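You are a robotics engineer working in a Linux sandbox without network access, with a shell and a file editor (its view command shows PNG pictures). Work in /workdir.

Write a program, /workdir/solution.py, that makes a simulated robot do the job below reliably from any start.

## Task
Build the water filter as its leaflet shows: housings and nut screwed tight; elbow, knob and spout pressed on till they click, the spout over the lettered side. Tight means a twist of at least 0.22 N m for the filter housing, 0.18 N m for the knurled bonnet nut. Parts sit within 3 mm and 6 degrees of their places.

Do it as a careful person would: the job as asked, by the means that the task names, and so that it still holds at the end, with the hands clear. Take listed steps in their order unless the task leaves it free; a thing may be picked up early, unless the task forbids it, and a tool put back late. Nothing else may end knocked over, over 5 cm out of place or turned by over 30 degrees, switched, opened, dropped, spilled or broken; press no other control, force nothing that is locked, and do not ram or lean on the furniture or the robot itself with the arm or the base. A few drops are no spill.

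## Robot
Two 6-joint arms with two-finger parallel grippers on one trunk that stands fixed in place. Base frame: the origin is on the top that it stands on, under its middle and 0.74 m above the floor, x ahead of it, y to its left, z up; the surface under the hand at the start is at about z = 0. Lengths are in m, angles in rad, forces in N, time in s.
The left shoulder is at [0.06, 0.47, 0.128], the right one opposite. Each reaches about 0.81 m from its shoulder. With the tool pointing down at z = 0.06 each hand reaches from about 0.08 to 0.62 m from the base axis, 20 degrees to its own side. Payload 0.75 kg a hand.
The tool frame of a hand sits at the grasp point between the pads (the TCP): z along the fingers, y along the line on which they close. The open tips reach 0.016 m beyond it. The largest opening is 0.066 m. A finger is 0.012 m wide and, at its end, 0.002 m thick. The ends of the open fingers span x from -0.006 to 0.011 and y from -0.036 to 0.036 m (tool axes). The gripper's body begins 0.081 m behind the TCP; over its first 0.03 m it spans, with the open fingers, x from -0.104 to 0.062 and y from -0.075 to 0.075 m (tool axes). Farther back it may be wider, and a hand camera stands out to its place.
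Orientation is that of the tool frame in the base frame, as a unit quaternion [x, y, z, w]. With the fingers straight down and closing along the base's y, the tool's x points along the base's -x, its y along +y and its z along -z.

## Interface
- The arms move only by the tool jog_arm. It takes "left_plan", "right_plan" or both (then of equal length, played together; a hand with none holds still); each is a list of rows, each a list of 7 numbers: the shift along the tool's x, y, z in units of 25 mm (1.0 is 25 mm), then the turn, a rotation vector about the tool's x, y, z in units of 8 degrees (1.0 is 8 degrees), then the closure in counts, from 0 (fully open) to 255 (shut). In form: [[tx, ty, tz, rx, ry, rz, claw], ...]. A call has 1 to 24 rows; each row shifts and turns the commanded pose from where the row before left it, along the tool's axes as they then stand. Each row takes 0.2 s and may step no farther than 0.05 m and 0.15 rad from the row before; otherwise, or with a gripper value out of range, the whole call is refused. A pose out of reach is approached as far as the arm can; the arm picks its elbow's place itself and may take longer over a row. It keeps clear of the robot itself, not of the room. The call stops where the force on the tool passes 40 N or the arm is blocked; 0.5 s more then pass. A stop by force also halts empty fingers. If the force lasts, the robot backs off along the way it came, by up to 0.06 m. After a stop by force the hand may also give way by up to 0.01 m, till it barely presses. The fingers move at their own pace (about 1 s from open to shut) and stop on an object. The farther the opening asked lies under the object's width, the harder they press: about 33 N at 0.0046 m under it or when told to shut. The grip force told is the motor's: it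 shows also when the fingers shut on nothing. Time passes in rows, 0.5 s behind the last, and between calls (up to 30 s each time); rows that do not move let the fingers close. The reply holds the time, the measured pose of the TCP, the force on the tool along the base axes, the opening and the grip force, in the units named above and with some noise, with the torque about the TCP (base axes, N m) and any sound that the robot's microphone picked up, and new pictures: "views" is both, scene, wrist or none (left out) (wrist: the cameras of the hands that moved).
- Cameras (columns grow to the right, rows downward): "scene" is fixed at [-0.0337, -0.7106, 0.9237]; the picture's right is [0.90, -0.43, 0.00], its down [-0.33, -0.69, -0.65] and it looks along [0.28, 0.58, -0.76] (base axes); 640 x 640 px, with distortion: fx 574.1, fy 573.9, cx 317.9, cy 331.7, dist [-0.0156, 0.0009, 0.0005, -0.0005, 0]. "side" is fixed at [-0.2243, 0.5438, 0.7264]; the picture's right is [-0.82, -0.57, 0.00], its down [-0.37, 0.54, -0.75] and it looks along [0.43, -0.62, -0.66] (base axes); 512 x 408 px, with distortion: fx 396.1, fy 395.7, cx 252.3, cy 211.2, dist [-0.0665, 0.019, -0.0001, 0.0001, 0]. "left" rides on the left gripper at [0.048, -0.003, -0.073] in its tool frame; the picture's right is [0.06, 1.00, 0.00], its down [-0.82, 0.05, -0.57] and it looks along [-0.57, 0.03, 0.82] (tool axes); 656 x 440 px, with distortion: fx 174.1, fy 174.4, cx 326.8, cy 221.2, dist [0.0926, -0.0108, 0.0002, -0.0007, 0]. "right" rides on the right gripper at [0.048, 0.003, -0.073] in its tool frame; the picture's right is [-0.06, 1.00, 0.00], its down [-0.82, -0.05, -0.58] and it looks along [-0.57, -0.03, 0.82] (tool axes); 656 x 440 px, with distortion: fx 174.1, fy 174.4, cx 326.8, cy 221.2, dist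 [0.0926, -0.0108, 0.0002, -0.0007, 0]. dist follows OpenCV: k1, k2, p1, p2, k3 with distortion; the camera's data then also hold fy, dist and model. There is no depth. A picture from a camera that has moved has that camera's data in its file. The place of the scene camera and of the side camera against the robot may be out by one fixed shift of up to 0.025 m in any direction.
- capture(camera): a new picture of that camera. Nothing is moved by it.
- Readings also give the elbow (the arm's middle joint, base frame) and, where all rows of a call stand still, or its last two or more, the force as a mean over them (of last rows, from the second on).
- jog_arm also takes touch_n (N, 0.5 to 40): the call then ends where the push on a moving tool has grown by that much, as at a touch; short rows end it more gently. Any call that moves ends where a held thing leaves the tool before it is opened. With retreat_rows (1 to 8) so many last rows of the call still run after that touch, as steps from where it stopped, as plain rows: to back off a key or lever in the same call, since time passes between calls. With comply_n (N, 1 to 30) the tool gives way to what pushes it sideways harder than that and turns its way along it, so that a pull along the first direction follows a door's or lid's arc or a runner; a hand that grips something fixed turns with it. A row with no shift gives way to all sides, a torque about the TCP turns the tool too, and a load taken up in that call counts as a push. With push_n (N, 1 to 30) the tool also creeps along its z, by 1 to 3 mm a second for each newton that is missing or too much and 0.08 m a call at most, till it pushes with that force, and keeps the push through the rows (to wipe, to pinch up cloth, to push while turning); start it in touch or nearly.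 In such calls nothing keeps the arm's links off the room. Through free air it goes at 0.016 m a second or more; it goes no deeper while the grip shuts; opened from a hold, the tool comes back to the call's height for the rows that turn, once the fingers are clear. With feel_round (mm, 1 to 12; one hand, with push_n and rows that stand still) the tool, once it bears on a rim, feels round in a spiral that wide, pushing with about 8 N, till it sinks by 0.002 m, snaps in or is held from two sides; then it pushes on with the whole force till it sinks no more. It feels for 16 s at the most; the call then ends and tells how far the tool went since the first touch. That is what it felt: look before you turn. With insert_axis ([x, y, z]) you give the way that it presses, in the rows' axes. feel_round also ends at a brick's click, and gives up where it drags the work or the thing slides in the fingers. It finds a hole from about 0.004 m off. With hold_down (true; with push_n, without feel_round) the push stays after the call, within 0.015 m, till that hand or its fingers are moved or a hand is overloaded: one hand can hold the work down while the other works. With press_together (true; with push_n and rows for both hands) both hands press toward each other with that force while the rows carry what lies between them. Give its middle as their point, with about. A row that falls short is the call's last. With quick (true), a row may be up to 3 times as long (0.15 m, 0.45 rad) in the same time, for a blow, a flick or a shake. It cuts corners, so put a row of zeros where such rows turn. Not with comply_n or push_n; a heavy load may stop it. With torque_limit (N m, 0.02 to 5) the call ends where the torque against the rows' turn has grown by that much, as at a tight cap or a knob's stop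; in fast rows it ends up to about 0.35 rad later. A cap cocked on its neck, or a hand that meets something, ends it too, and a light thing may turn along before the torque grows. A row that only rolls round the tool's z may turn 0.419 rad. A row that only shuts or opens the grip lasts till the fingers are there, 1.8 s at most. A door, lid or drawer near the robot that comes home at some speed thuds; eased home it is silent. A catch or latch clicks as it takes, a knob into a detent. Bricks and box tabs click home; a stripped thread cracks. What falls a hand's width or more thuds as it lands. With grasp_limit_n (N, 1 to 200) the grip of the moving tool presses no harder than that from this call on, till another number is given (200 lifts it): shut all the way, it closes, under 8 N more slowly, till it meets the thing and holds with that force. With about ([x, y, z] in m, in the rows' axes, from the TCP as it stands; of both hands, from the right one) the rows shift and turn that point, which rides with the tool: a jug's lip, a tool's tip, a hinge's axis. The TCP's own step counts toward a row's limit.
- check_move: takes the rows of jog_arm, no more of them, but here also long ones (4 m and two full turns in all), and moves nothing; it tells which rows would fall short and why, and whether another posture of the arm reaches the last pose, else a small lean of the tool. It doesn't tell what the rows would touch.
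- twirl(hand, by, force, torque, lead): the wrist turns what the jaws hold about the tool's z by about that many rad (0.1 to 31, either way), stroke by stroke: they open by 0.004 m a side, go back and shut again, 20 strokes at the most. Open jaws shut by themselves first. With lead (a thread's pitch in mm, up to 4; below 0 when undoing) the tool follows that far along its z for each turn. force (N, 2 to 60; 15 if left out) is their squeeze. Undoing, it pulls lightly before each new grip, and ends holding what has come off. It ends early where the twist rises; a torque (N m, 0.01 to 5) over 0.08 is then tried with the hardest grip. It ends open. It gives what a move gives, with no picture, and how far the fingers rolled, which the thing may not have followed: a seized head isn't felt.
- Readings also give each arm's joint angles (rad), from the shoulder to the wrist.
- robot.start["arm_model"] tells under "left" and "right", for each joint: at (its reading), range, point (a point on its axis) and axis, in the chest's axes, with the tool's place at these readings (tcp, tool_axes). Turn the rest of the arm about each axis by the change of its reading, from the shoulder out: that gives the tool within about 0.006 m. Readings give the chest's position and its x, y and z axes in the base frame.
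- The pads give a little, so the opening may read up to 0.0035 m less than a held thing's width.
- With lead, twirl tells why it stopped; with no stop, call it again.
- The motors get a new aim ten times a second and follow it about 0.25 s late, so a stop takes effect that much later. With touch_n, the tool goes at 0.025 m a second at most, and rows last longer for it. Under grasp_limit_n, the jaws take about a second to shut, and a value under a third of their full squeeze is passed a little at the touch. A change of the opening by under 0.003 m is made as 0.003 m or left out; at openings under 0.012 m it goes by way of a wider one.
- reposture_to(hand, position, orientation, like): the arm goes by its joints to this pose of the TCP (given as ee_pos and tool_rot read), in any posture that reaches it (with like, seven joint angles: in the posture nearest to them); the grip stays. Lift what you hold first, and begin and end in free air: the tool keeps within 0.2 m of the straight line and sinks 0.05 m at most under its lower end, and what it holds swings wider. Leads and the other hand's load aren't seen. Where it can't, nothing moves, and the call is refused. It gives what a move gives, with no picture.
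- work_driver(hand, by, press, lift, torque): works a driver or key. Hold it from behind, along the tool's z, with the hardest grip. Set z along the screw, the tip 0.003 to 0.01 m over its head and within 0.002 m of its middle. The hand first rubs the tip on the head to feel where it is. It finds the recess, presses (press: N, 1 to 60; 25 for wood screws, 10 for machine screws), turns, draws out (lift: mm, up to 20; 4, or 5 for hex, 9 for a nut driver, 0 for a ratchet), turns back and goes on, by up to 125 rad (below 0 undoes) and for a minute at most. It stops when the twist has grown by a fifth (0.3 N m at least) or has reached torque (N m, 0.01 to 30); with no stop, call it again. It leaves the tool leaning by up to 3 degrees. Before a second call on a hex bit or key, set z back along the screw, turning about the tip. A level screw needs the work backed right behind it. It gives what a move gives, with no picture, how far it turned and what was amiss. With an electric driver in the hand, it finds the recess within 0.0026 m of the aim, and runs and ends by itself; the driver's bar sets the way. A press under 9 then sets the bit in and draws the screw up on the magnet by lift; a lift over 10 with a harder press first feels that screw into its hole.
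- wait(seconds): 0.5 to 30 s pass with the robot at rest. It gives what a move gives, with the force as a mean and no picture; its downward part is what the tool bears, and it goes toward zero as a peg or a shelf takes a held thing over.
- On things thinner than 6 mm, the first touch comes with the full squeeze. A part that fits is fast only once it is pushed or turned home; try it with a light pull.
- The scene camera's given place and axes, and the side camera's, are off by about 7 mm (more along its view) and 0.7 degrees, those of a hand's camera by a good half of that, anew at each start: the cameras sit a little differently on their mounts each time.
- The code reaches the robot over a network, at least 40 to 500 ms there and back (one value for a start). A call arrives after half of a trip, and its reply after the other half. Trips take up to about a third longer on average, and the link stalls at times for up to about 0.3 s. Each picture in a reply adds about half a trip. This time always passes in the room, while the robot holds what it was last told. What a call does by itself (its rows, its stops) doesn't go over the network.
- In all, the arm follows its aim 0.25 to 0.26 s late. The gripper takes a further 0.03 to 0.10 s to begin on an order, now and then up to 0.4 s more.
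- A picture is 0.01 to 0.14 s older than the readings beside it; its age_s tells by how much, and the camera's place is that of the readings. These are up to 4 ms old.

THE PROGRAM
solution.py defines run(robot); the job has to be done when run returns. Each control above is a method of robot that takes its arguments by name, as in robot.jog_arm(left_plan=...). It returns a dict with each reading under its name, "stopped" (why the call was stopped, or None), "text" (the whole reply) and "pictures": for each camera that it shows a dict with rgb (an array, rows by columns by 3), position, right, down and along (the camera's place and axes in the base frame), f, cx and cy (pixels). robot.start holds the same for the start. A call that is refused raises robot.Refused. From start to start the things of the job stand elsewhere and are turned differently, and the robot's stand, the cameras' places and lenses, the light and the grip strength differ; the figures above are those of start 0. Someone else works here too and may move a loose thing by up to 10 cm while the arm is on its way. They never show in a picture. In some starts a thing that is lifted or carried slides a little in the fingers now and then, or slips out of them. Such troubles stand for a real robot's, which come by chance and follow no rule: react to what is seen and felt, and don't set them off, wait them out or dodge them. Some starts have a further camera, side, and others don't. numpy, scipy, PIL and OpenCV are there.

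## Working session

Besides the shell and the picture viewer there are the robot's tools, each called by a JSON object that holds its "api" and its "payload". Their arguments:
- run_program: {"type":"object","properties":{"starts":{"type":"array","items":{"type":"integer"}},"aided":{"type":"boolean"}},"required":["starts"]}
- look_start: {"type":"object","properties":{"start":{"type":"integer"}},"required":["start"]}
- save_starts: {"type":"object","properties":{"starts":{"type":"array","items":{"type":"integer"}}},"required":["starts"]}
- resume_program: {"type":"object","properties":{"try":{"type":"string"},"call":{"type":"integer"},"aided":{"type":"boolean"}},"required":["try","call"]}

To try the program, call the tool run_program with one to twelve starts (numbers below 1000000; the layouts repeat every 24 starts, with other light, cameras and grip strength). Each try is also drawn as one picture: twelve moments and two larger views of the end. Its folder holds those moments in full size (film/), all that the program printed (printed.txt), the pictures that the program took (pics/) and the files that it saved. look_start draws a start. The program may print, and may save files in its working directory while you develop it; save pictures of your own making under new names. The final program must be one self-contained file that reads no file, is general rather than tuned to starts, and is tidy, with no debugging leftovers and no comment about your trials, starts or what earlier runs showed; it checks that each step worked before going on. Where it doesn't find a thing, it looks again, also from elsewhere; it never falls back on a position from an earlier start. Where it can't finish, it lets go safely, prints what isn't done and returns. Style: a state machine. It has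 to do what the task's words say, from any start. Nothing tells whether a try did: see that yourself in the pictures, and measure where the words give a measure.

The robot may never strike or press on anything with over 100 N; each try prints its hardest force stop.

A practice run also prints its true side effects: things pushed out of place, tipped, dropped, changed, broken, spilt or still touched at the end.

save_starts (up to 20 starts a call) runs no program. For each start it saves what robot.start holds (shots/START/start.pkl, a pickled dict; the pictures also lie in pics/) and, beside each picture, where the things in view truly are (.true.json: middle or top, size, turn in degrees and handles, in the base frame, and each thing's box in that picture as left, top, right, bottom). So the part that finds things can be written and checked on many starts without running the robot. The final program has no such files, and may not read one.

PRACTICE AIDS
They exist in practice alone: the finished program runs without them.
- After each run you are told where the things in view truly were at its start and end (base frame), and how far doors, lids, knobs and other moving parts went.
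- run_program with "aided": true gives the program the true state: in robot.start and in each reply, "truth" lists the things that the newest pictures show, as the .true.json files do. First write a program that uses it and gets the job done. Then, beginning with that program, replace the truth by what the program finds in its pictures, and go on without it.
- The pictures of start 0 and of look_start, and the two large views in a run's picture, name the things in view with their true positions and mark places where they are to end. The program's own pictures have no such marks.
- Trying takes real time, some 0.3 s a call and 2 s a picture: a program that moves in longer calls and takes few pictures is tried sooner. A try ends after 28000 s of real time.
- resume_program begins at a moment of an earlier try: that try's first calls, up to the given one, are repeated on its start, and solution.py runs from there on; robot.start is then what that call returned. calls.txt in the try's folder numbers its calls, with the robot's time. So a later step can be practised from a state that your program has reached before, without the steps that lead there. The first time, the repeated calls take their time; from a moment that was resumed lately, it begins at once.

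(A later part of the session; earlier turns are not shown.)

```bash
cd /workdir; wc -l src/*.py; cat src/i_job.py
```

```text
   95 src/a_geometry.py
  271 src/b_shapes.py
  226 src/c_vision.py
  191 src/d_arm.py
  107 src/e_calibration.py
  145 src/f_room.py
  172 src/g_search.py
   84 src/h_steps.py
  619 src/i_job.py
 1910 total
# ------------------------------------------------------------------ the job

PATIENCE = 7    # mishaps in one step, after which the job is given up
AWKWARD = 45    # the cost over which a plan is no good
SNUG = 0.16     # N m: a twist that shows a thread to be run down
LEANS = np.array([0, -10, 10, -20, 20, -30]) * DEG
ALL_LEANS = np.arange(-150, 151, 7.5) * DEG


class Job:
    """The state machine: each state is a method that gives the next one."""

    def __init__(self, robot):
        self.robot = robot
        self.arms = [Arm(robot, "left"), Arm(robot, "right")]
        self.base = Thing("base")
        self.todo = [(step, Thing(step.kind)) for step in STEPS]
        self.room = Room(self.arms, [Thing("robot", pose()), Thing("leaflet"), self.base, Thing("rack")]
                         + [part for _, part in self.todo])
        self.views = []      # those from the lookouts, till the arms are calibrated
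        self.fitted = {}     # the parts that are in, with their places in the base's axes
        self.lost = {}       # the parts to look for, with their last places
        self.mishaps = 0
        self.step = self.part = self.plan = self.arm = None
        self.held = None     # the part's pose in the tool's axes, as measured
        self.sketch = None   # its outline as it looked when the fingers shut
        self.offset = np.zeros(3)    # how far the seat is seen to lie off its station

    def run(self):
        state = self.look_around
        state = resumed(self) or state  #D
        while state:
            try:
                checkpoint(self, state)  #D
                state = state()
            except (Trouble, self.robot.Refused, ValueError) as trouble:
                print(f"{self.step.kind if self.step else 'start'}, {state.__name__}: {trouble}"[:90])
                note("TROUBLE", traceback.format_exc() if isinstance(trouble, ValueError) else trouble)  #D
                self.mishaps += 1
                hopeless = self.mishaps - PATIENCE - 3
                state = self.recover if hopeless < 0 else self.abandon if hopeless == 0 else None
        print("Not done: " + ", ".join(step.kind for step, _ in self.todo) if self.todo else "The filter is built.")

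    # ---- what is where

    def target(self, height, angle=None):
        """The place of the part over its station."""
        station = pose([self.step.station * MM, 0, height * MM])
        return self.base.place @ station @ spun(self.plan.turn if angle is None else angle)

    def height(self, point):
        return carry(self.arm.tool(), point)[2] / MM - self.base.place[2, 3] / MM

    def stack(self):
        """The parts that are in at this step's station, from the bottom up."""
        return [part for part, seat in self.fitted.items() if abs(seat[0, 3] / MM - self.step.station) < 5]

    def clicked(self):
        return any("snap" in arm.heard for arm in self.arms)

    def place_base(self, place):
        self.base.place = place
        for part, seat in self.fitted.items():
            part.place = place @ seat

    def place_in_base(self, place):
        self.part.place, self.fitted[self.part] = place, inverse(self.base.place) @ place

    def lose(self, part):
        self.fitted.pop(part, None)
        self.lost.setdefault(part, part.place)
        part.place = None

    def track_base(self, *views):
        """Measures the base anew; if it is not about where it was, looks for it farther off."""
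        shape, last, others = self.base.shape, self.base.place, self.room.around(self.base)
        slack, reaches = (4, 4, 1, 0.15, 0.15, 2), (6, 4, 3, 2, 2)
        _, start = slide(views, shape, [last @ spun(a * DEG) for a in (-2, 0, 2)], grid(8 * MM, 2 * MM), others, 2.0)[0]
        place, _ = fit(views, shape, last, slack, others, start=start, reaches=reaches)
        note("base moved", np.round(to_twist(inverse(last) @ place) / MM, 1), likeness(views, shape, place, others=others))  #D
        if likeness(views, shape, place, others=others)[0] > 0.2:
            return self.place_base(place)
        _, start = slide(views, shape, [last @ spun(a * DEG) for a in range(-45, 46, 3)], grid(0.12, 6 * MM), blur=3.0)[0]
        place, _ = fit(views, shape, start, slack, reaches=reaches)
        if likeness(views, shape, place)[0] > 0.3:
            self.place_base(place)
        raise Trouble("the base is not where it was")

    def watch(self, view):
        """Sees that the tall loose parts which the view shows are still in their places."""
        for _, part in self.todo[1:]:
            others = self.room.around(part)
            if part.place is not None and part.shape.radius > 0.04 and visibility(view, part.middle(), others) > 0.7:
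                score, _ = slide([view], part.shape, [part.place], grid(12 * MM, 2 * MM), others)[0]
                note("watch", part.kind, round(score, 2))  #D
                if score < 0.13:
                    self.lose(part)
                    raise Trouble(f"a {part.kind} has been moved")

    def close_ups(self, part):
        views = self.room.circle(part.middle(), 0.06 + 1.3 * part.shape.radius)
        for view in views: snap(self, view, "close", part)  #D
        return views

    def study(self, part, guesses):
        """Looks at the guessed places from close by and puts the part where it is seen best, if anywhere."""
        found = [(0.28, None)]
        for part.place in guesses:
            views = self.close_ups(part)
            if views:
                found = ranked(found + [identify(views, part, self.room.around(part))])
            if found[0][0] > 0.45:
                break
        part.place = found[0][1]
        note("STUDY", part.kind, round(found[0][0], 2), part.place is not None and (np.round(part.middle() / MM), round(tilt(part.place) / DEG)))  #D
        if part.place is not None and views: snap(self, views[-1], "studied", part)  #D
        return part.place is not None

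    # ---- planning

    def takes(self, grips, leans):
        """The ways in which an arm can take the part."""
        part = self.part
        for arm, grip, lean in product(self.arms, grips, leans):
            gap = min((grip.width + 18) * MM, OPENING)
            for spin in np.array(grip.spins) * DEG:
                hold = grip.tool(spin, lean)
                cost = self.room.effort(arm, part.place @ hold, 0.035, gap, part)
                cost += 3 * abs(np.sin(spin)) * (part.kind == "gasket")    # its rest leaves room at the sides
                if cost < AWKWARD and (part.shape.round or part.shape.distance(carry(hold, hand_points(gap))).min() > 3 * MM):
                    yield Plan(cost, arm, grip, spin, lean)

    def seatings(self, takes):
        """Completes each take with the best way into the seat."""
        bottom = max(self.step.seat, self.step.lowest)

        @lru_cache(None)
        def effort(arm, grip, spin, lean):
            end = self.target(bottom, 0) @ grip.tool(spin, lean)
            cost = self.room.effort(arm, end, (self.step.clear + 14 - bottom) * MM, (grip.width + 6) * MM, self.part)
            return cost + abs(lean) / (12 * DEG) - abs(end[:3, 1] @ self.base.place[:3, 0])

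        for take in takes:
            spins = np.array(take.grip.spins) * DEG if self.part.shape.round else [take.spin]
            cost, spin = min((effort(take.arm, take.grip, spin, take.lean), spin) for spin in spins)
            yield replace(take, cost=take.cost + cost, turn=spin - take.spin)

    def set_downs(self, takes):
        """Completes the best takes with a free spot where the part is put, as upright as the arm can turn it."""
        shape = self.part.shape
        spots = list(self.room.free_spots(self.part, self.part.middle(), self.target(0, 0)[:3, 3]))
        for take in sorted(takes, key=lambda take: take.cost + abs(take.lean) / (8 * DEG))[:12]:
            leans, plans = {np.clip(take.lean, -most, most) for most in np.arange(22.5, 61, 7.5) * DEG}, []
            for (rank, spot), yaw, lean in product(enumerate(spots), np.arange(0, 360, 45) * DEG, leans):
                rest = pose(axes=pointing(yaw, lean) @ take.hold()[:3, :3].T) @ pose(-shape.middle)
                rest = pose(spot - Z * carry(rest, shape.hull)[:, 2].min()) @ rest
                cost = self.room.effort(take.arm, rest @ take.hold(), 0.035, (take.grip.width + 8) * MM, self.part)
                askew = min(tilt(rest) / (2 * DEG), 8 + tilt(rest) / (8 * DEG))
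                plans.append(replace(take, cost=take.cost + cost + askew + rank / 2, rest=rest))
            yield min(plans, key=lambda plan: plan.cost)

    def adopt(self, plans):
        """Takes up the best plan that the robot's body allows; after mishaps, chance has a say."""
        chance = np.random.default_rng(self.mishaps)
        for plan in sorted(plans, key=lambda plan: plan.cost + max(self.mishaps - 1, 0) * chance.random()):
            if plan.cost < AWKWARD:
                self.use(plan.arm)
                end = self.target(self.step.entry, plan.turn) if plan.rest is None else plan.rest
                if plan.arm.can_go(self.part.place @ plan.hold()) and plan.arm.can_go(end @ plan.hold()):
                    self.plan = plan
                    note("PLAN", self.step.kind, plan.arm.name, round(plan.cost, 1), "tips", plan.grip.tips, "lean", round(plan.lean / DEG), "yaws", round(heading(-self.part.place @ plan.hold()) / DEG), round(heading(-end @ plan.hold()) / DEG), "rest", plan.rest is not None and (np.round(end[:3, 3] / MM), round(tilt(end) / DEG)))  #D
                    return True
        return False

    def sweep(self):
        """The arm, the lean and the run of the hand's turns that give the best stroke on a thread."""
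        grip, spins, sweeps = self.plan.grip, np.arange(720, 0, -7.5) * DEG, []
        for arm, lean in product(self.arms, np.array([0, 15, -15, 20, -20, 25, -25, 30, -30, 35, -35]) * DEG):
            tools = [self.part.place @ grip.tool(spin, lean) for spin in spins[:48]]
            way = [arm.joints_for(tool) for tool in tools]
            free = self.room.clearance(arm, way, (grip.width + 10) * MM, self.stack(), alone=True)
            good = np.tile((free > 8 * MM) & [arm.reaches(tool) for tool in tools], 2)
            for first, last in np.flatnonzero(np.diff(np.r_[False, good, False])).reshape(-1, 2):
                strain = max(ramp(arm.overreach(tool), -0.1, 0) for tool in (tools * 2)[first:last])
                merit = min(last - first, 14) - abs(lean) / (4 * DEG) - 2 * strain
                sweeps.append((merit, arm, lean, spins[first:last][:40]))
        return max(sweeps, key=lambda sweep: sweep[0])[1:]

    # ---- motions

    def use(self, arm):
        self.arm = arm
        self.room.make_way(arm)

    def hover(self, tool, gap):
        """Takes the empty hand to a pose and looks."""
        self.arm.set_opening(gap * MM)
        return self.room.travel(self.arm, tool, rest=1, look=True)

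    def carry_to(self, place):
        """Takes the held part to a place and looks."""
        load = carry(self.held, self.part.shape.hull[::2])
        return self.room.travel(self.arm, place @ inverse(self.held), [self.part], load, rest=1, look=True)

    def headroom(self, tool):
        """How far the tool has to rise for its fingertips to pass over the part."""
        return carry(self.part.place, self.part.shape.hull)[:, 2].max() - carry(tool, Z * FINGERTIP)[2]

    def lift(self):
        """Lifts the held part, and all the way out if it is at its station."""
        foot, rise = self.held[:3, 3], 0.03
        if norm((carry(self.arm.tool(), foot) - self.target(0)[:3, 3])[:2]) < 0.03:
            rise = max((self.step.clear + 15 - self.height(foot)) * MM, 5 * MM)
        self.arm.move(raised(self.arm.tool(), rise))

    def let_go(self):
        self.arm.set_opening(self.arm.gap + 9 * MM)
        self.held = None
        self.arm.follow([self.arm.joints], push=0.1, rest=1)

    def withdraw(self):
        self.arm.move(raised(self.arm.tool(), max(self.headroom(self.arm.tool()) + 0.015, 0.025)))
        self.arm.set_opening(OPENING)

    def creep(self, point, goal):
        """Lowers a point of the tool onto the goal by small steps that mend the aim; gives how far off it ends."""
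        for _ in range(6):
            error = goal - carry(self.arm.tool(), point)
            note("  creep", np.round(error / MM, 1))  #D
            if error[2] > -1.2 * MM and norm(error[:2]) < 1.5 * MM:
                break
            self.arm.nudge(point, np.clip(error[:2], -0.01, 0.01), [np.clip(-0.9 * error[2], 0, 6 * MM)])
        return norm(goal - carry(self.arm.tool(), point))

    def sink(self, point, bottom, force, line=None):
        """Lowers a point of the tool till it is that low, something snaps or the push has grown to the force.

        It is steered along the upright line through the given point, if there is one.
        """
        arm, push, stalled = self.arm, 0.1, False
        for _ in range(30):
            before = self.height(point)
            note("  sink", np.round(carry(inverse(self.target(0, 0)) @ arm.tool(), point) / MM, 1), push, arm.force, arm.torque)  #D
            push += 4 * stalled
            if before < bottom + 0.3 or self.clicked() or stalled and (push > 1.5 * force or arm.force[2] > force):
                break
            stride = 0.4 if stalled else min(before - bottom + 0.3, 2.5 if force < 10 else 4)
            aside = np.zeros(2) if line is None else (line - carry(arm.tool(), point))[:2]
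            arm.nudge(point, aside * (not stalled), [stride * MM], push=push)
            stalled = before - self.height(point) < 0.6
        return self.height(point)

    def peck(self, foot, centre):
        """Hops the part from where it bears on the rim to the next likeliest spot, till it sinks."""
        arm, start = self.arm, self.arm.joints
        first = landed = carry(arm.tool(), foot)
        ahead, across, _ = turn(Z * heading(arm.tool())).T
        error = np.clip(self.height(foot) - self.step.entry, -2, 2) * MM    # it lies along the camera's line of sight
        shifts, lag = grid(4.5 * MM, 0.25 * MM), np.zeros(2)
        spots, odds = centre + ahead * error * 0.7 + shifts, np.exp(-np.hypot(shifts @ ahead, 1.5 * shifts @ across) / MM)
        for index in range(24):
            odds *= 1 - 0.95 * np.exp(-(norm((spots - landed)[:, :2]) / (1.1 * MM)) ** 2)
            spot = spots[odds.argmax()]
            arm.nudge(foot, (spot - first)[:2] + lag, np.array([-2, -3.5, -1, 1, 2.5]) * MM, start, push=0.1)
            landed = carry(arm.tool(), foot)
            note("  peck", *[np.round(carry(inverse(self.target(0, 0)), p) / MM, 1) for p in (spot, landed)], arm.force)  #D
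            if first[2] - landed[2] > MM:
< truncated lines 279-330 >
...e)  #D
        return -arm.torque @ arm.tool()[:3, 2]

    def stroke(self, stages, lean, squeeze, limit):
        """Grips, turns by stages till the twist reaches the limit and lets go; gives the greatest twist."""
        arm, most = self.arm, 0
        self.creep(PINCH, carry(self.part.place @ self.plan.grip.tool(stages[0][0], lean), PINCH))
        arm.set_opening(0)
        arm.send([], rest=1, grasp_limit_n=squeeze)
        if not self.plan.grip.fills(arm.gap):
            raise Trouble("the fingers did not close on it")
        for spins in stages:
            most = max(most, self.twist(spins, lean))
            if most > limit:
                break
        self.let_go()
        return most

    # ---- states

    def look_around(self):
        """Calibrates the arms and finds the things."""
        self.views += self.room.tour()
        self.place_base(calibrate(self.arms, self.views))
        note("errors", *[np.round(arm.errors / MM, 1) for arm in self.arms], to_twist(self.base.place))  #D
        survey(self.room, self.views)
        self.lost = {part: None for _, part in self.todo if part.place is None}
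        self.views, self.mishaps = [], 0
        return self.choose

    def choose(self):
        """Decides what comes next for the first step that is not done."""
        if not self.todo or self.mishaps >= PATIENCE:
            return self.finish
        if self.base.place is None:
            return self.look_around
        self.step, self.part = step, part = self.todo[0]
        if part.place is None:
            self.lose(part)
        if self.lost:
            return self.search
        *aside, height = (inverse(self.target(0, 0)) @ part.place)[:3, 3] / MM
        highest = step.entry + 3 if step.torque else step.caught + 1 if step.press and self.mishaps < 3 else step.seat + 3
        if self.plan and norm(aside) < 4 and tilt(part.place) < 10 * DEG and height < highest:
            self.plan = replace(self.plan, grip=GRIPS[step.kind][0]) if step.torque else self.plan
            self.place_in_base(self.target(max(height, step.seat)))
            return self.fasten
        return self.choose_grip if part.shape.round else self.scrutinise

    def search(self):
        """Looks for a lost part from high over its last place, then from all the lookouts."""
        part = max(self.lost, key=lambda part: part.shape.radius)
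        last = self.lost.pop(part)
        if last is not None:
            views = self.room.circle(last[:3, 3] * [1, 1, 0], 0.2, TALLEST)
            if self.study(part, guesses(views, part, self.room.around()) + [last]):
                return self.choose
        if not self.study(part, guesses(self.room.tour(), part, self.room.around())) and part is self.part:
            raise Trouble("it is nowhere to be seen")
        return self.choose

    def scrutinise(self):
        """Measures from close by how the part stands or lies."""
        last = self.part.place
        if not self.study(self.part, [last]):
            self.part.place = last
            raise Trouble("it is not where it was")
        return self.choose_grip

    def choose_grip(self):
        """Picks the arm and the grip; a part that cannot go straight to its seat is first stood up elsewhere."""
        grips, standing = GRIPS[self.step.kind], tilt(self.part.place) < 15 * DEG
        takes = list(self.takes(grips[:1], LEANS) if standing else self.takes(grips, ALL_LEANS))
        direct = standing or self.part.shape.peg or len(grips) == 1
        if direct and self.adopt(self.seatings(takes)):
            return self.approach
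        if self.adopt(self.set_downs(take for take in takes if direct or take.grip is not grips[0])):
            return self.approach
        raise Trouble("no hand can take it where it is")

    def approach(self):
        """Comes down round the part, measuring it on the way."""
        arm, part, grip, hold = self.arm, self.part, self.plan.grip, self.plan.hold()
        rise, others = max(self.headroom(part.place @ hold) + 0.02, 0.035), self.room.around(part)
        slack = (5, 5, 0.4, 0.1, 0.1, 0.1) if part.shape.round and tilt(part.place) < DEG else (5, 5, 0.7, 2, 2, 5)
        view = self.hover(raised(part.place @ hold, rise), grip.width + 26)
        _, start = slide([view], part.shape, [part.place], grid(12 * MM, MM), others)[0]
        place, _ = fit([view], part.shape, part.place, slack, others, start=start)
        note("part moved", np.round(to_twist(inverse(part.place) @ place) / MM, 1), likeness([view], part.shape, place, others=others))  #D
        part.place = place
        snap(self, view, "hover")  #D
        if likeness([view], part.shape, place, others=others)[0] < 0.22:
            raise Trouble("it is not where it was")
        if not self.mishaps:
            self.watch(view)
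        arm.set_opening((grip.width + (9 if part.kind == "gasket" else 16)) * MM)
        arm.move(raised(part.place @ hold, rise - 0.01))
        arm.move(raised(part.place @ hold, 8 * MM))
        self.creep(Z * FINGERTIP, carry(part.place @ hold, Z * FINGERTIP))
        view = arm.look()
        part.place, _ = fit([view], part.shape, place, slack, others)
        note("part moved", np.round(to_twist(inverse(place) @ part.place) / MM, 1), likeness([view], part.shape, part.place, others=others)); snap(self, view, "at")  #D
        if likeness([view], part.shape, part.place, others=others)[0] < 0.12:
            raise Trouble("it is not between the fingers")
        if self.creep(Z * FINGERTIP, carry(part.place @ hold, Z * FINGERTIP)) > 5 * MM:
            raise Trouble("the hand does not get there")
        return self.grasp

    def grasp(self):
        """Shuts the fingers, notes how the part sits in them and lifts it."""
        arm, part = self.arm, self.part
        arm.set_opening(0)
        view = arm.send([], rest=2, look=True, grasp_limit_n=self.step.squeeze)
        note("gap", arm.gap)  #D
        if not self.plan.grip.fills(arm.gap):
            raise Trouble("the fingers did not close on it")
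        self.held = inverse(arm.tool()) @ part.place
        note("pinch", np.round(carry(self.held @ self.plan.hold(), PINCH) / MM, 1), "gap", arm.gap)  #D
        self.held[1, 3] -= carry(self.held @ self.plan.hold(), PINCH)[1]
        if part.kind == "gasket":
            turns = [Y * a + Z * b for a in range(-15, 16, 5) for b in range(-12, 13, 3)]
            self.held = self.swung(view, part.shape, turns, 2 * MM, (3, 0.4, 3, 2, 8, 6))[1]
        part.place = arm.tool() @ self.held
        self.sketch = sketch(view, part.shape, part.place)
        snap(self, view, "shut")  #D
        self.lift()
        return self.bring if self.plan.rest is None else self.set_down

    def set_down(self):
        """Puts the held part on a free spot of the table."""
        arm, rest, hull = self.arm, self.plan.rest, self.part.shape.hull
        view = self.carry_to(raised(rest, 0.025))
        if self.plan.grip.fills(view.gap):
            self.check_hold(view)
        snap(self, view, "down")  #D
        arm.move(raised(rest, 9 * MM) @ inverse(self.held), 4 * MM)
        self.sink(carry(self.held, hull[carry(rest, hull)[:, 2].argmin()]), -6, 2)
        self.part.place = arm.tool() @ self.held
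        self.let_go()
        self.withdraw()
        self.mishaps += 1
        self.lose(self.part)
        return self.choose

    def bring(self):
        """Carries the part over its seat and measures both once more."""
        arm, step = self.arm, self.step
        view = self.carry_to(self.target(step.clear + 22))
        self.check_hold(view)
        self.track_base(view)
        snap(self, view, "over")  #D
        self.offset = np.zeros(3)
        if step.kind == "stopper":    # the cartridge under it has play on its spigot
            host = self.stack()[-1]
            seen = fit([view], host.shape, host.place, (1.5, 1.5, 0.3, 0.3, 0.3, 0.1), self.room.around(host))[0]
            self.offset = carry(seen - host.place, Z * 0.085) * [1, 1, 0]
            note("host", self.offset / MM)  #D
        arm.move(self.target(step.clear + 11) @ inverse(self.held), 4 * MM)
        if step.clear > step.entry:
            arm.move(self.target(step.entry + 11) @ inverse(self.held))
        view = arm.look()
        self.check_hold(view)
        self.track_base(view)
        snap(self, view, "near")  #D
        return self.insert

    def insert(self):
        """Feels the part into the mouth of its seat and pushes it down."""
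        step, foot = self.step, self.held[:3, 3]
        centre = line = self.target(step.entry + 2)[:3, 3] + self.offset
        self.creep(foot, centre)
        while self.sink(foot, step.caught - 0.6, 2, line) > step.caught and not self.clicked():
            self.peck(foot, centre)
            line = None
        self.sink(foot, step.lowest or step.seat - 6, step.force)
        note("  end", np.round(self.height(foot), 1), self.arm.force, self.arm.torque)  #D
        return self.release

    def release(self):
        self.place_in_base(self.target(max(self.height(self.held[:3, 3]), self.step.seat)))
        self.let_go()
        self.withdraw()
        view = self.arm.look()
        self.track_base(view)
        snap(self, view, "free")  #D
        return self.fasten

    def fasten(self):
        if self.step.torque:
            return self.screw
        return self.press if self.step.press and not self.clicked() else self.inspect

    def press(self):
        """Presses the part home, from a second side if once is not enough."""
        step, turns = self.step, []
        while len(turns) < 2:
            height, yaw = self.press_once(turns)
            turns.append(yaw)
            if self.clicked() or height < step.seat + 1.2 and not step.clicks:
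                break
        if not self.clicked() and (step.clicks or abs(height - step.seat) > 2.8):
            raise Trouble("it does not go home")
        return self.inspect

    def screw(self):
        """Runs the part down its thread with a light grip, then tightens it degree by degree."""
        step, part, grip = self.step, self.part, self.plan.grip
        self.place_in_base(self.target((self.fitted[part][2, 3] / MM + step.seat) / 2))    # half way down its thread
        arm, lean, spins = self.sweep()
        note("SWEEP", arm.name, lean / DEG, len(spins))  #D
        self.use(arm)
        holds, twist = [grip.tool(spin, lean) for spin in spins], 0
        self.track_base(self.hover(raised(part.place @ holds[0], 0.03), grip.width + 12))
        arm.move(raised(part.place @ holds[0], 6 * MM))
        for _ in range(int(5 * 2 * np.pi / np.ptp(spins)) + 2):
            if twist < SNUG:
                twist = self.stroke(np.array_split(spins[1:], len(spins) // 7 + 1), lean, 20, SNUG)
            else:
                twist = self.stroke(spins[0] - np.arange(1, 11)[:, None] * DEG, lean, 200, step.torque + 0.2)
                if twist > step.torque + 0.08:
                    arm.move(raised(arm.tool(), 0.04))
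                    return self.inspect
            reached = np.argmin([norm(to_twist(inverse(part.place @ hold) @ arm.tool())) for hold in holds])
            back = [arm.nearest(raised(part.place @ hold, 4 * MM)) for hold in holds[reached::-1]]
            self.track_base(arm.follow(back, rest=1, look=True))
        raise Trouble("it does not get tight")

    def inspect(self):
        """Sees that the part is down in its seat and points the right way."""
        step, part = self.step, self.part
        self.place_in_base(self.target(step.seat))
        self.arm.set_opening(OPENING)
        views = [] if part.shape.round and step.kind != "check valve" and not self.mishaps else self.close_ups(part)
        views = views or [self.arm.look()]
        self.track_base(*views)
        seat, others = part.place, self.room.around(part)
        places = [raised(seat, up * MM) @ spun(angle * DEG) for up in np.arange(0, step.entry - step.seat + 3, 1.5)
                  for angle in ([0] if part.shape.round else range(-24, 25, 4))]
        _, start = slide(views, part.shape, places, grid(MM, MM), others)[0]
        place, _ = fit(views, part.shape, seat, (0.7, 0.7, 10, 1, 1, 10), others, start=start)
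        score, (_, _, up, _, _, angle) = likeness(views, part.shape, place, others=others)[0], to_twist(inverse(seat) @ place)
        note("INSPECT", step.kind, round(score, 2), np.round(to_twist(inverse(seat) @ place) / np.repeat([MM, DEG], 3), 1), "at seat", likeness(views, part.shape, seat, others=others)); snap(self, views[-1], "after")  #D
        if score < 0.12 and step.kind != "check valve":
            raise Trouble("it is not seen in its seat")
        if score > 0.25 and up > 5 * MM and not step.press and not self.clicked():
            raise Trouble("it is not down in its seat")
        if not part.shape.round and abs(angle) > (3 + self.mishaps / 2) * DEG:
            self.place_in_base(seat @ spun(angle))
            return self.align
        self.todo.pop(0)
        self.plan, self.mishaps = None, 0
        for arm in self.arms:
            arm.heard = ""
        return self.choose

    def align(self):
        """Takes the part in its seat once more and turns it to point the right way."""
        plan, part = self.plan, self.part
        self.mishaps += 1
        self.use(plan.arm)
        tool = part.place @ plan.hold()
        self.track_base(self.hover(raised(tool, self.headroom(tool) + 0.02), plan.grip.width + 16))
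        self.arm.move(raised(part.place @ plan.hold(), 6 * MM))
        self.stroke(plan.spin - np.linspace(0, heading(self.fitted[part]), 5)[1:, None], plan.lean, 200, 0.3)
        self.withdraw()
        return self.inspect if self.mishaps < PATIENCE else self.finish

    def recover(self):
        """After a mishap: tries again with a part that is still held, else draws back and looks for it."""
        if self.held is not None:
            self.arm.send([], rest=2)
            self.part.place = self.arm.tool() @ self.held
            if self.clicked():
                return self.release
            if self.arm.gap > 2.5 * MM:
                self.lift()
                firm = self.plan.grip.fills(self.arm.gap) and self.plan.rest is None
                if firm and self.mishaps % 4 and self.mishaps < PATIENCE:
                    return self.bring
                self.plan = next(self.set_downs([self.plan]))
                return self.set_down
        for self.arm in sorted(self.arms, key=lambda arm: arm is self.arm):
            self.let_go()
            self.arm.rise()
        if self.part:
            self.lose(self.part)
        return self.choose

    def finish(self):
        for arm in sorted(self.arms, key=lambda arm: arm.tool()[2, 3]):
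            self.room.park(arm)

    def abandon(self):
        """The last resort when even drawing back fails."""
        for arm in self.arms:
            arm.set_opening(OPENING)
            arm.send([], rest=1)


def run(robot):
    Job(robot).run()
```

```bash
cd /workdir; cat src/d_arm.py src/f_room.py
```

```text
# -------------------------------------------------------------------- arms

UPPER_ARM, FOREARM, HAND = np.array([0.05955, 0, 0.3]), 0.3, 0.19973
STRETCH = 0.597                                            # the farthest the wrist is sent from the shoulder
LOWEST = np.array([-3.0, -1.75, 0.25, -1.5, -1.8, -3.02])
HIGHEST = np.array([3.0, 1.2, 3.03, 1.5, 2.17, 3.02])
STEERING = np.array([0.25, 0, 0, 1, 1, 0])                 # each joint's share in small sideways steps
LEARNING = np.array([0.3, 0.4, 0.4, 0.2, 0.25, 0.25])      # how much of a joint's miss goes into the next aim
STIFFNESS = np.array([120, 265, 260, 100, 100, 20])        # N m per rad
ERROR_SPREAD = np.array([25, 20, 20, 45, 40, 60, 3, 3, 7, 7, 7, 7, 3, 3, 2, 4, 4, 4]) * 0.001
OPENING = 0.066
FINGERTIP = 0.016
PINCH = np.array([0.002, 0, 0.013])                        # where the pads bear, in the tool's axes


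class Trouble(Exception):
    """A step did not go as planned."""


class Arm:
    """One arm: its kinematics, the errors of its readings and its moves."""

    def __init__(self, robot, name):
        self.robot, self.name = robot, name
        self.side = 1 if name == "left" else -1
        self.shoulder = np.array([0.06, 0.47 * self.side, 0.128])
        self.errors = np.zeros(18)    # joint offsets, twist of the camera's mount, twist of the stand
        self.balance = np.ones(3, np.float32)    # gains that undo the camera's colour cast
        self.read(robot.start)
        self.aim = raised(self.forward(self.joints), 6.5 * MM)    # the commanded pose, under which the arm hangs
        if norm(to_twist(inverse(self.aim) @ pose(axes=pointing(0)))[3:]) < 3 * DEG:
            self.aim[:3, :3] = pointing(0)
        self.trim = np.zeros(6)       # what the last moves have shown the aim to lack
        self.claw = 0.0
        self.heard = ""

    def read(self, reply):
        axes = Rotation.from_quat(reply[self.name + "_tool_rot"]).as_matrix()
        self.joints = self.backward(pose(reply[self.name + "_ee_pos"], axes))
        self.gap = reply[self.name + "_finger_gap"]
        self.squeeze = reply[self.name + "_finger_force"]
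        self.force = np.array(reply[self.name + "_wrist_force"])
        self.torque = np.array(reply[self.name + "_wrist_torque"])

    def links(self, joints):
        """Elbow, wrist and tool pose for these joint angles, as the readings have them."""
        axes = turn(Z * joints[0]) @ turn(Y * joints[1])
        elbow = self.shoulder + axes @ UPPER_ARM
        axes = axes @ turn(Y * joints[2])
        wrist = elbow + axes[:, 2] * FOREARM
        axes = axes @ turn(Z * joints[3]) @ turn(Y * joints[4]) @ turn(Z * joints[5])
        return elbow, wrist, pose(wrist + axes[:, 2] * HAND, axes)

    def forward(self, joints):
        return self.links(joints)[2]

    def backward(self, tool):
        """The joint angles of a tool pose, as the readings have it."""
        wrist = tool[:3, 3] - tool[:3, 2] * HAND - self.shoulder
        upper, crook = norm(UPPER_ARM), np.arctan2(UPPER_ARM[0], UPPER_ARM[2])
        bend = np.arccos(np.clip((wrist @ wrist - upper ** 2 - FOREARM ** 2) / (2 * upper * FOREARM), -1, 1))
        waist = np.arctan2(wrist[1], wrist[0])
        lift = (np.arctan2(norm(wrist[:2]), wrist[2]) - crook
                - np.arctan2(FOREARM * np.sin(bend), upper + FOREARM * np.cos(bend)))
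        rest = (turn(Z * waist) @ turn(Y * (lift + bend + crook))).T @ tool[:3, :3]
        sign = 1 if rest[0, 2] >= 0 else -1
        return np.array([waist, lift, bend + crook, np.arctan2(sign * rest[1, 2], sign * rest[0, 2]),
                         sign * np.arccos(np.clip(rest[2, 2], -1, 1)),
                         np.arctan2(sign * rest[2, 1], -sign * rest[2, 0])])

    def tool(self, joints=None):
        """Where the tool truly is at these readings."""
        joints = self.joints if joints is None else joints
        return from_twist(self.errors[12:]) @ self.forward(joints + self.errors[:6])

    def overreach(self, tool):
        return norm(tool[:3, 3] - tool[:3, 2] * HAND - self.shoulder) - STRETCH

    def joints_for(self, tool):
        joints = self.backward(inverse(from_twist(self.errors[12:])) @ tool) - self.errors[:6]
        joints[5] = wrap(joints[5])
        return joints

    def reaches(self, tool):
        joints = self.joints_for(tool)
        return self.overreach(tool) <= 0 and (joints >= LOWEST).all() and (joints <= HIGHEST).all()

    def nearest(self, tool):
        """Joint angles for the pose; where it is out of reach, for one nearer the shoulder."""
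        inward = unit((self.shoulder - tool[:3, 3]) * [1, 1, 0])
        for _ in range(30):
            if self.overreach(tool) <= 0:
                break
            tool = pose(inward * (self.overreach(tool) + 0.2 * MM)) @ tool
        return np.clip(self.joints_for(tool), LOWEST, HIGHEST)

    def line(self, start, end, step):
        """Joint angles along the straight way between two tool poses."""
        twist = to_twist(inverse(start) @ end)
        count = int(max(norm(twist[:3]) / step, norm(twist[3:]) / 0.1)) + 1
        return [self.nearest(start @ from_twist(twist * (k + 1) / count)) for k in range(count)]

    def between(self, start, end):
        """Joint angles from one posture to another, a row's length apart."""
        count = 1
        while True:
            way = list(np.linspace(start, end, count + 1))
            tools = [self.forward(joints) for joints in way]
            steps = np.array([to_twist(inverse(a) @ b) for a, b in zip(tools, tools[1:])])
            excess = max(norm(steps[:, :3]).max() / 0.03, norm(steps[:, 3:]).max() / 0.115)
            if excess <= 1:
                return way[1:]
            count = max(count + 1, int(count * excess))

    def rows(self, aims):
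        """The plan that leads from the commanded pose through these."""
        steps = [to_twist(inverse(a) @ b) / np.repeat([0.025, 8 * DEG], 3) for a, b in zip([self.aim] + aims, aims)]
        return {self.name + "_plan": [step.tolist() + [self.claw] for step in steps]}

    def can_go(self, tool):
        """Asks the robot whether its own body lets the arm come down to the pose, with a little to spare."""
        way = list(np.linspace(self.joints, self.nearest(raised(tool, 0.12)), 8))
        way += [self.nearest(pose(shift) @ tool) for shift in grid(3 * MM, 3 * MM)[::2]]
        answer = self.robot.check_move(**self.rows([self.forward(q - self.softness(q)[0]) for q in way]))["text"]
        if "short" in answer: note("CHECK", answer[:140])  #D
        return all(int(row) <= 8 for row in re.findall(r"\d+", answer.split("(")[0]))

    def send(self, aims, rest=0, look=False, **options):
        """Plays tool poses as rows; gives the view at their end if it is to look."""
        aims = list(aims) + [aims[-1] if aims else self.aim] * rest
        while aims:
            batch, aims = aims[:24], aims[24:]
            if look and not aims:
                options["views"] = "wrist"
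            reply = self.robot.jog_arm(**self.rows(batch), **options)
            self.read(reply)
            self.heard += reply.get("heard") or ""
            self.aim = self.forward(self.joints) if reply["stopped"] or "out of reach" in reply["text"] else batch[-1]
            if reply["stopped"]:
                raise Trouble(reply["stopped"])
        return View(reply["pictures"][self.name], self) if look else None

    def levers(self, joints, point):
        """How a point of the tool moves with each joint."""
        places = np.array([carry(self.tool(joints + step), point) for step in np.eye(7, 6) * 1e-5])
        return (places[:6] - places[6]).T / 1e-5

    def softness(self, joints):
        """How far each joint sags under the arm's weight, and how far friction holds it back."""
        elbow, wrist, tool = self.links(joints)
        outward = turn(Z * joints[0])[:, 0]
        elbow, wrist, hand = (np.array([elbow, wrist, (wrist + tool[:3, 3]) / 2]) - self.shoulder) @ outward
        load = 0.3 * elbow + 0.2 * wrist + 0.5 * hand
        return (np.array([0, 47 * load, 22 * (hand - elbow), 0, 60 * (hand - wrist), 0]) * 0.001,
                np.array([2, 2 + 32 * abs(load), 7.2, 2, 3.8, 2.5]) * 0.001)

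    def follow(self, way, push=0, **options):
        """Goes through joint angles, aiming ahead by sag, friction and a downward push in N."""
        aims, at = [], self.joints
        for joints in way:
            moving = np.sign(joints - at) * (abs(joints - at) > 0.0003)
            sag, friction = self.softness(joints)
            windup = self.levers(joints, Z * FINGERTIP)[2] * push / STIFFNESS if push else 0
            aims.append(joints - sag + moving * friction - windup + self.trim)
            at = joints
        aims = self.between(self.backward(self.aim), aims[0]) + aims[1:]
        view = self.send([self.forward(joints) for joints in aims], **options)
        if not push:
            self.trim = np.clip(self.trim + LEARNING * np.clip(at - self.joints, -0.015, 0.015), -0.025, 0.025)
        return view

    def move(self, tool, step=8 * MM, **options):
        return self.follow(self.line(self.tool(), tool, step), **options)

    def nudge(self, point, aside, depths, start=None, **options):
        """Takes a point of the tool through these depths, steering it by the wrist, whose joints stick least."""
        tool = self.forward(self.joints if start is None else start)
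        way = [self.backward(raised(tool, -depth)) for depth in depths]
        steering = STEERING * (np.linalg.pinv(self.levers(way[-1], point)[:2] * STEERING) @ aside)
        return self.follow([joints + steering for joints in way], **options)

    def set_opening(self, gap):
        """The opening that the fingers take during the next move."""
        self.claw = float(np.clip(255 * (1 - gap / OPENING), 0, 255))

    def rise(self):
        """Goes straight up, above all that stands on the table."""
        self.move(raised(self.tool(), max(0.2 - self.tool()[2, 3], 0)), 0.02)

    def look(self):
        return self.send([], rest=1, look=True)
# ------------------------------------------------------------------- room

HAND_BOXES = ((-25, 25, 75, -105, -81), (-104, -50, 22, -140, -92), (-50, 30, 28, -190, -105),
              (25, 62, 17, -110, -66))    # rail, far camera, motor, near camera: x, half y and z in MM
ROOMY = 0.025
TALLEST = 0.14
LOOKOUTS = np.array([    # x, y toward the arm's own side, the hand's turn and its lean
    (0.19, 0.06, 0, 0), (0.30, 0.17, 0, -18), (0.27, 0.22, 0, 12), (0.14, 0.25, 0, 10), (0.24, 0.34, 90, 10),
    (0.18, 0.15, 90, -25), (0.20, 0.22, 170, 0), (0.28, 0.04, 180, -25), (0.19, 0.05, 135, 15)])


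def hand_points(gap):
    """Points all over the hand, in the tool's axes."""
    points = []
    for side in (-1, 1):
        corners = finger_corners(gap, side)
        for level in np.vstack([np.linspace(corners[:4], corners[4:8], 8), corners[None, 8:]]):
            points += [level, (level + level[[1, 3, 0, 2]]) / 2]
    for x0, x1, y, z0, z1 in HAND_BOXES:
        lines = [np.linspace(a, b, int((b - a) / 18) + 2) for a, b in ((x0, x1), (-y, y), (z0, z1))]
        points.append(np.stack(np.meshgrid(*lines), -1).reshape(-1, 3) * MM)
    return np.vstack(points)


def arm_points(arm, joints, on_tool):
    """The points that ride on the tool, then eight along the middle of the forearm."""
    elbow, wrist, _ = arm.links(joints)
    return np.vstack([carry(arm.tool(joints), on_tool), np.linspace(elbow, wrist, 8)])


class Room:
    """What is known to stand on the table, and ways for the arms that keep clear of it."""

    def __init__(self, arms, things):
        self.arms, self.things = arms, things
        self.tours = 0

    def around(self, *left_out):
        return [thing for thing in self.things if thing.place is not None and thing not in left_out]

    def clearance(self, arm, way, gap, left_out=(), load=None, floor=0, alone=False):
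        """For each posture of the way, how far hand, load and forearm stay from everything."""
        on_tool = hand_points(gap)
        spare = 8 * MM * ramp(on_tool[:, 2], -0.03, FINGERTIP)    # fingertips are meant to come close
        if load is not None:
            on_tool, spare = np.vstack([on_tool, load]), np.r_[spare, np.zeros(len(load))]
        points = np.vstack([arm_points(arm, joints, on_tool) for joints in way])
        free = np.minimum(points[:, 2] - floor, 0.1)
        for thing in self.around(*left_out):
            near = norm(points - thing.middle()) < thing.shape.radius + 0.07
            if near.any():
                free[near] = np.minimum(free[near], thing.distance(points[near]))
        for other in self.arms:
            if other is not arm and not alone:
                free = np.minimum(free, norm(points - carry(other.tool(), Z * -0.1)) - 0.14)
        return (free.reshape(len(way), -1) + np.r_[spare, [-0.04] * 8]).min(1)

    def effort(self, arm, tool, rise, gap, part):
        """How awkward it is for the arm to come straight down to the tool pose at a part."""
        way = [raised(tool, height) for height in (0, rise / 2, rise)]
        if abs(tool[2, 1]) > 0.6 or tool[2, 2] > -0.2 or not all(arm.reaches(each) for each in way):
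            return np.inf
        joints = [arm.joints_for(each) for each in way]
        free = self.clearance(arm, joints, gap, [part], alone=True) / MM
        return (np.mean(np.maximum(20 - free, 0)) / 4 + max(7 - free.min(), 0) * 3 + 10 * abs(tool[2, 1])
                + 4 * ramp(arm.overreach(tool), -0.06, 0) + 0.1 * abs(joints[0][5]) + 0.5 * abs(joints[0][3]))

    def free_spots(self, part, *near):
        """A few places on the table with room around them, not far from the given points."""
        spots = np.mgrid[0.12:0.39:0.02, -0.34:0.35:0.02, 0:1].reshape(3, -1).T
        space = np.min([thing.distance(spots + Z * 0.01) for thing in self.around(part)], axis=0)
        merit = np.minimum(space, 0.11) - 0.08 * sum(norm(spots - point) for point in near)
        for _ in range(5):
            best = np.where(space > 0.045, merit, merit - 1).argmax()
            merit[norm(spots - spots[best]) < 0.07] -= 0.5
            yield spots[best]

    def routes(self, arm, goal):
        """Ways to a posture by their corners: the straight one, higher ones, then roundabout ones."""
        start, end = arm.tool(), arm.tool(goal)
        yield [goal]
        for aside in (0, 0.25, -0.25):
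            for extra in (0, 0.03, 0.06, 0.1, 0.15):
                level = max(start[2, 3], end[2, 3]) + extra
                up = arm.line(start, raised(start, level - start[2, 3]), 0.03)
                down = arm.line(end, raised(end, level - end[2, 3]), 0.03)[::-1]
                over = [up[-1] * (1 - u) + down[0] * u + [aside, 0, 0, 0, 0, 0] for u in (0.25, 0.75)]
                yield up + over + down + [goal]

    def travel(self, arm, tool, left_out=(), load=None, floor=0, **options):
        """Takes the arm to a tool pose by the first way that is clear."""
        gap = arm.gap if load is not None else max(arm.gap, OPENING * (1 - arm.claw / 255))
        goal = arm.nearest(tool)
        ends = self.clearance(arm, [arm.joints, goal], gap, left_out, load, floor) - 2 * MM
        best_margin, best = -np.inf, None
        for corners in self.routes(arm, goal):
            way = [q for a, b in zip([arm.joints] + corners, corners) if norm(b - a) > 1e-3 for q in arm.between(a, b)]
            way = way or [goal]
            gone = np.cumsum(norm(np.diff([arm.joints] + way, axis=0))) * 0.04
            wanted = np.minimum(ROOMY, np.minimum(ends[0] + gone, ends[1] + gone[-1] - gone))
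            free = self.clearance(arm, way, gap, left_out, load, floor)
            margin = (free - wanted).min() + min(free.min() - min(ends.min(), 8 * MM), 0) * 10
            if margin > best_margin + MM:
                best_margin, best = margin, way
            if margin >= -3 * MM:
                break
        note("travel", len(best), "margin", round(best_margin / MM), "ends", np.round(ends / MM))  #D
        if best_margin < -0.09:
            raise Trouble("there is no clear way")
        return arm.follow(best, **options)

    def park(self, arm, floor=0):
        spot = pose([0.27, 0.42 * arm.side, 0.22], pointing(-90 * DEG * arm.side))
        if norm((arm.tool() - spot)[:3, 3]) > 0.04:
            self.travel(arm, spot, floor=floor)

    def make_way(self, arm, floor=0):
        self.park(self.arms[arm is self.arms[0]], floor)

    def tour(self):
        """Views of the whole table, from other angles each time."""
        views, change = [], np.sin(self.tours * np.array([0.7, 2, 1.3, 4])) * (0.02, 0.03, 40, 5)
        self.tours += 1
        for arm in self.arms:
            self.make_way(arm, TALLEST)
            arm.set_opening(OPENING)
            for x, y, yaw, lean in LOOKOUTS + change:
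                tool = pose([x, y * arm.side - 0.02, 0.2], pointing(-yaw * DEG * arm.side, lean * DEG))
                if arm.can_go(tool):
                    views.append(self.travel(arm, tool, floor=TALLEST, rest=3, look=True))
        return views

    def circle(self, point, distance, floor=0):
        """Views of a point from three sides, the second one from straight above."""
        arm, views = min(self.arms, key=lambda arm: abs(norm(point - arm.shoulder) - 0.33)), []
        self.make_way(arm, floor)
        arm.set_opening(OPENING)
        outward = np.arctan2(*(point - arm.shoulder)[1::-1])
        for side, lean in ((-110, -20), (0, 15), (110, -20)):
            for lift, aside in product((0, 0.02, 0.04, 0.07, 0.1, 0.14), (0, -25, 25, -50, 50)):
                tool = pose(point + Z * lift, pointing(outward + (side + aside) * DEG, lean * DEG)) @ pose(-Z * distance)
                if self.clearance(arm, [arm.nearest(tool)], OPENING, floor=floor)[0] > ROOMY and arm.can_go(tool):
                    views.append(self.travel(arm, tool, floor=floor, rest=2, look=True))
                    break
        return views
```

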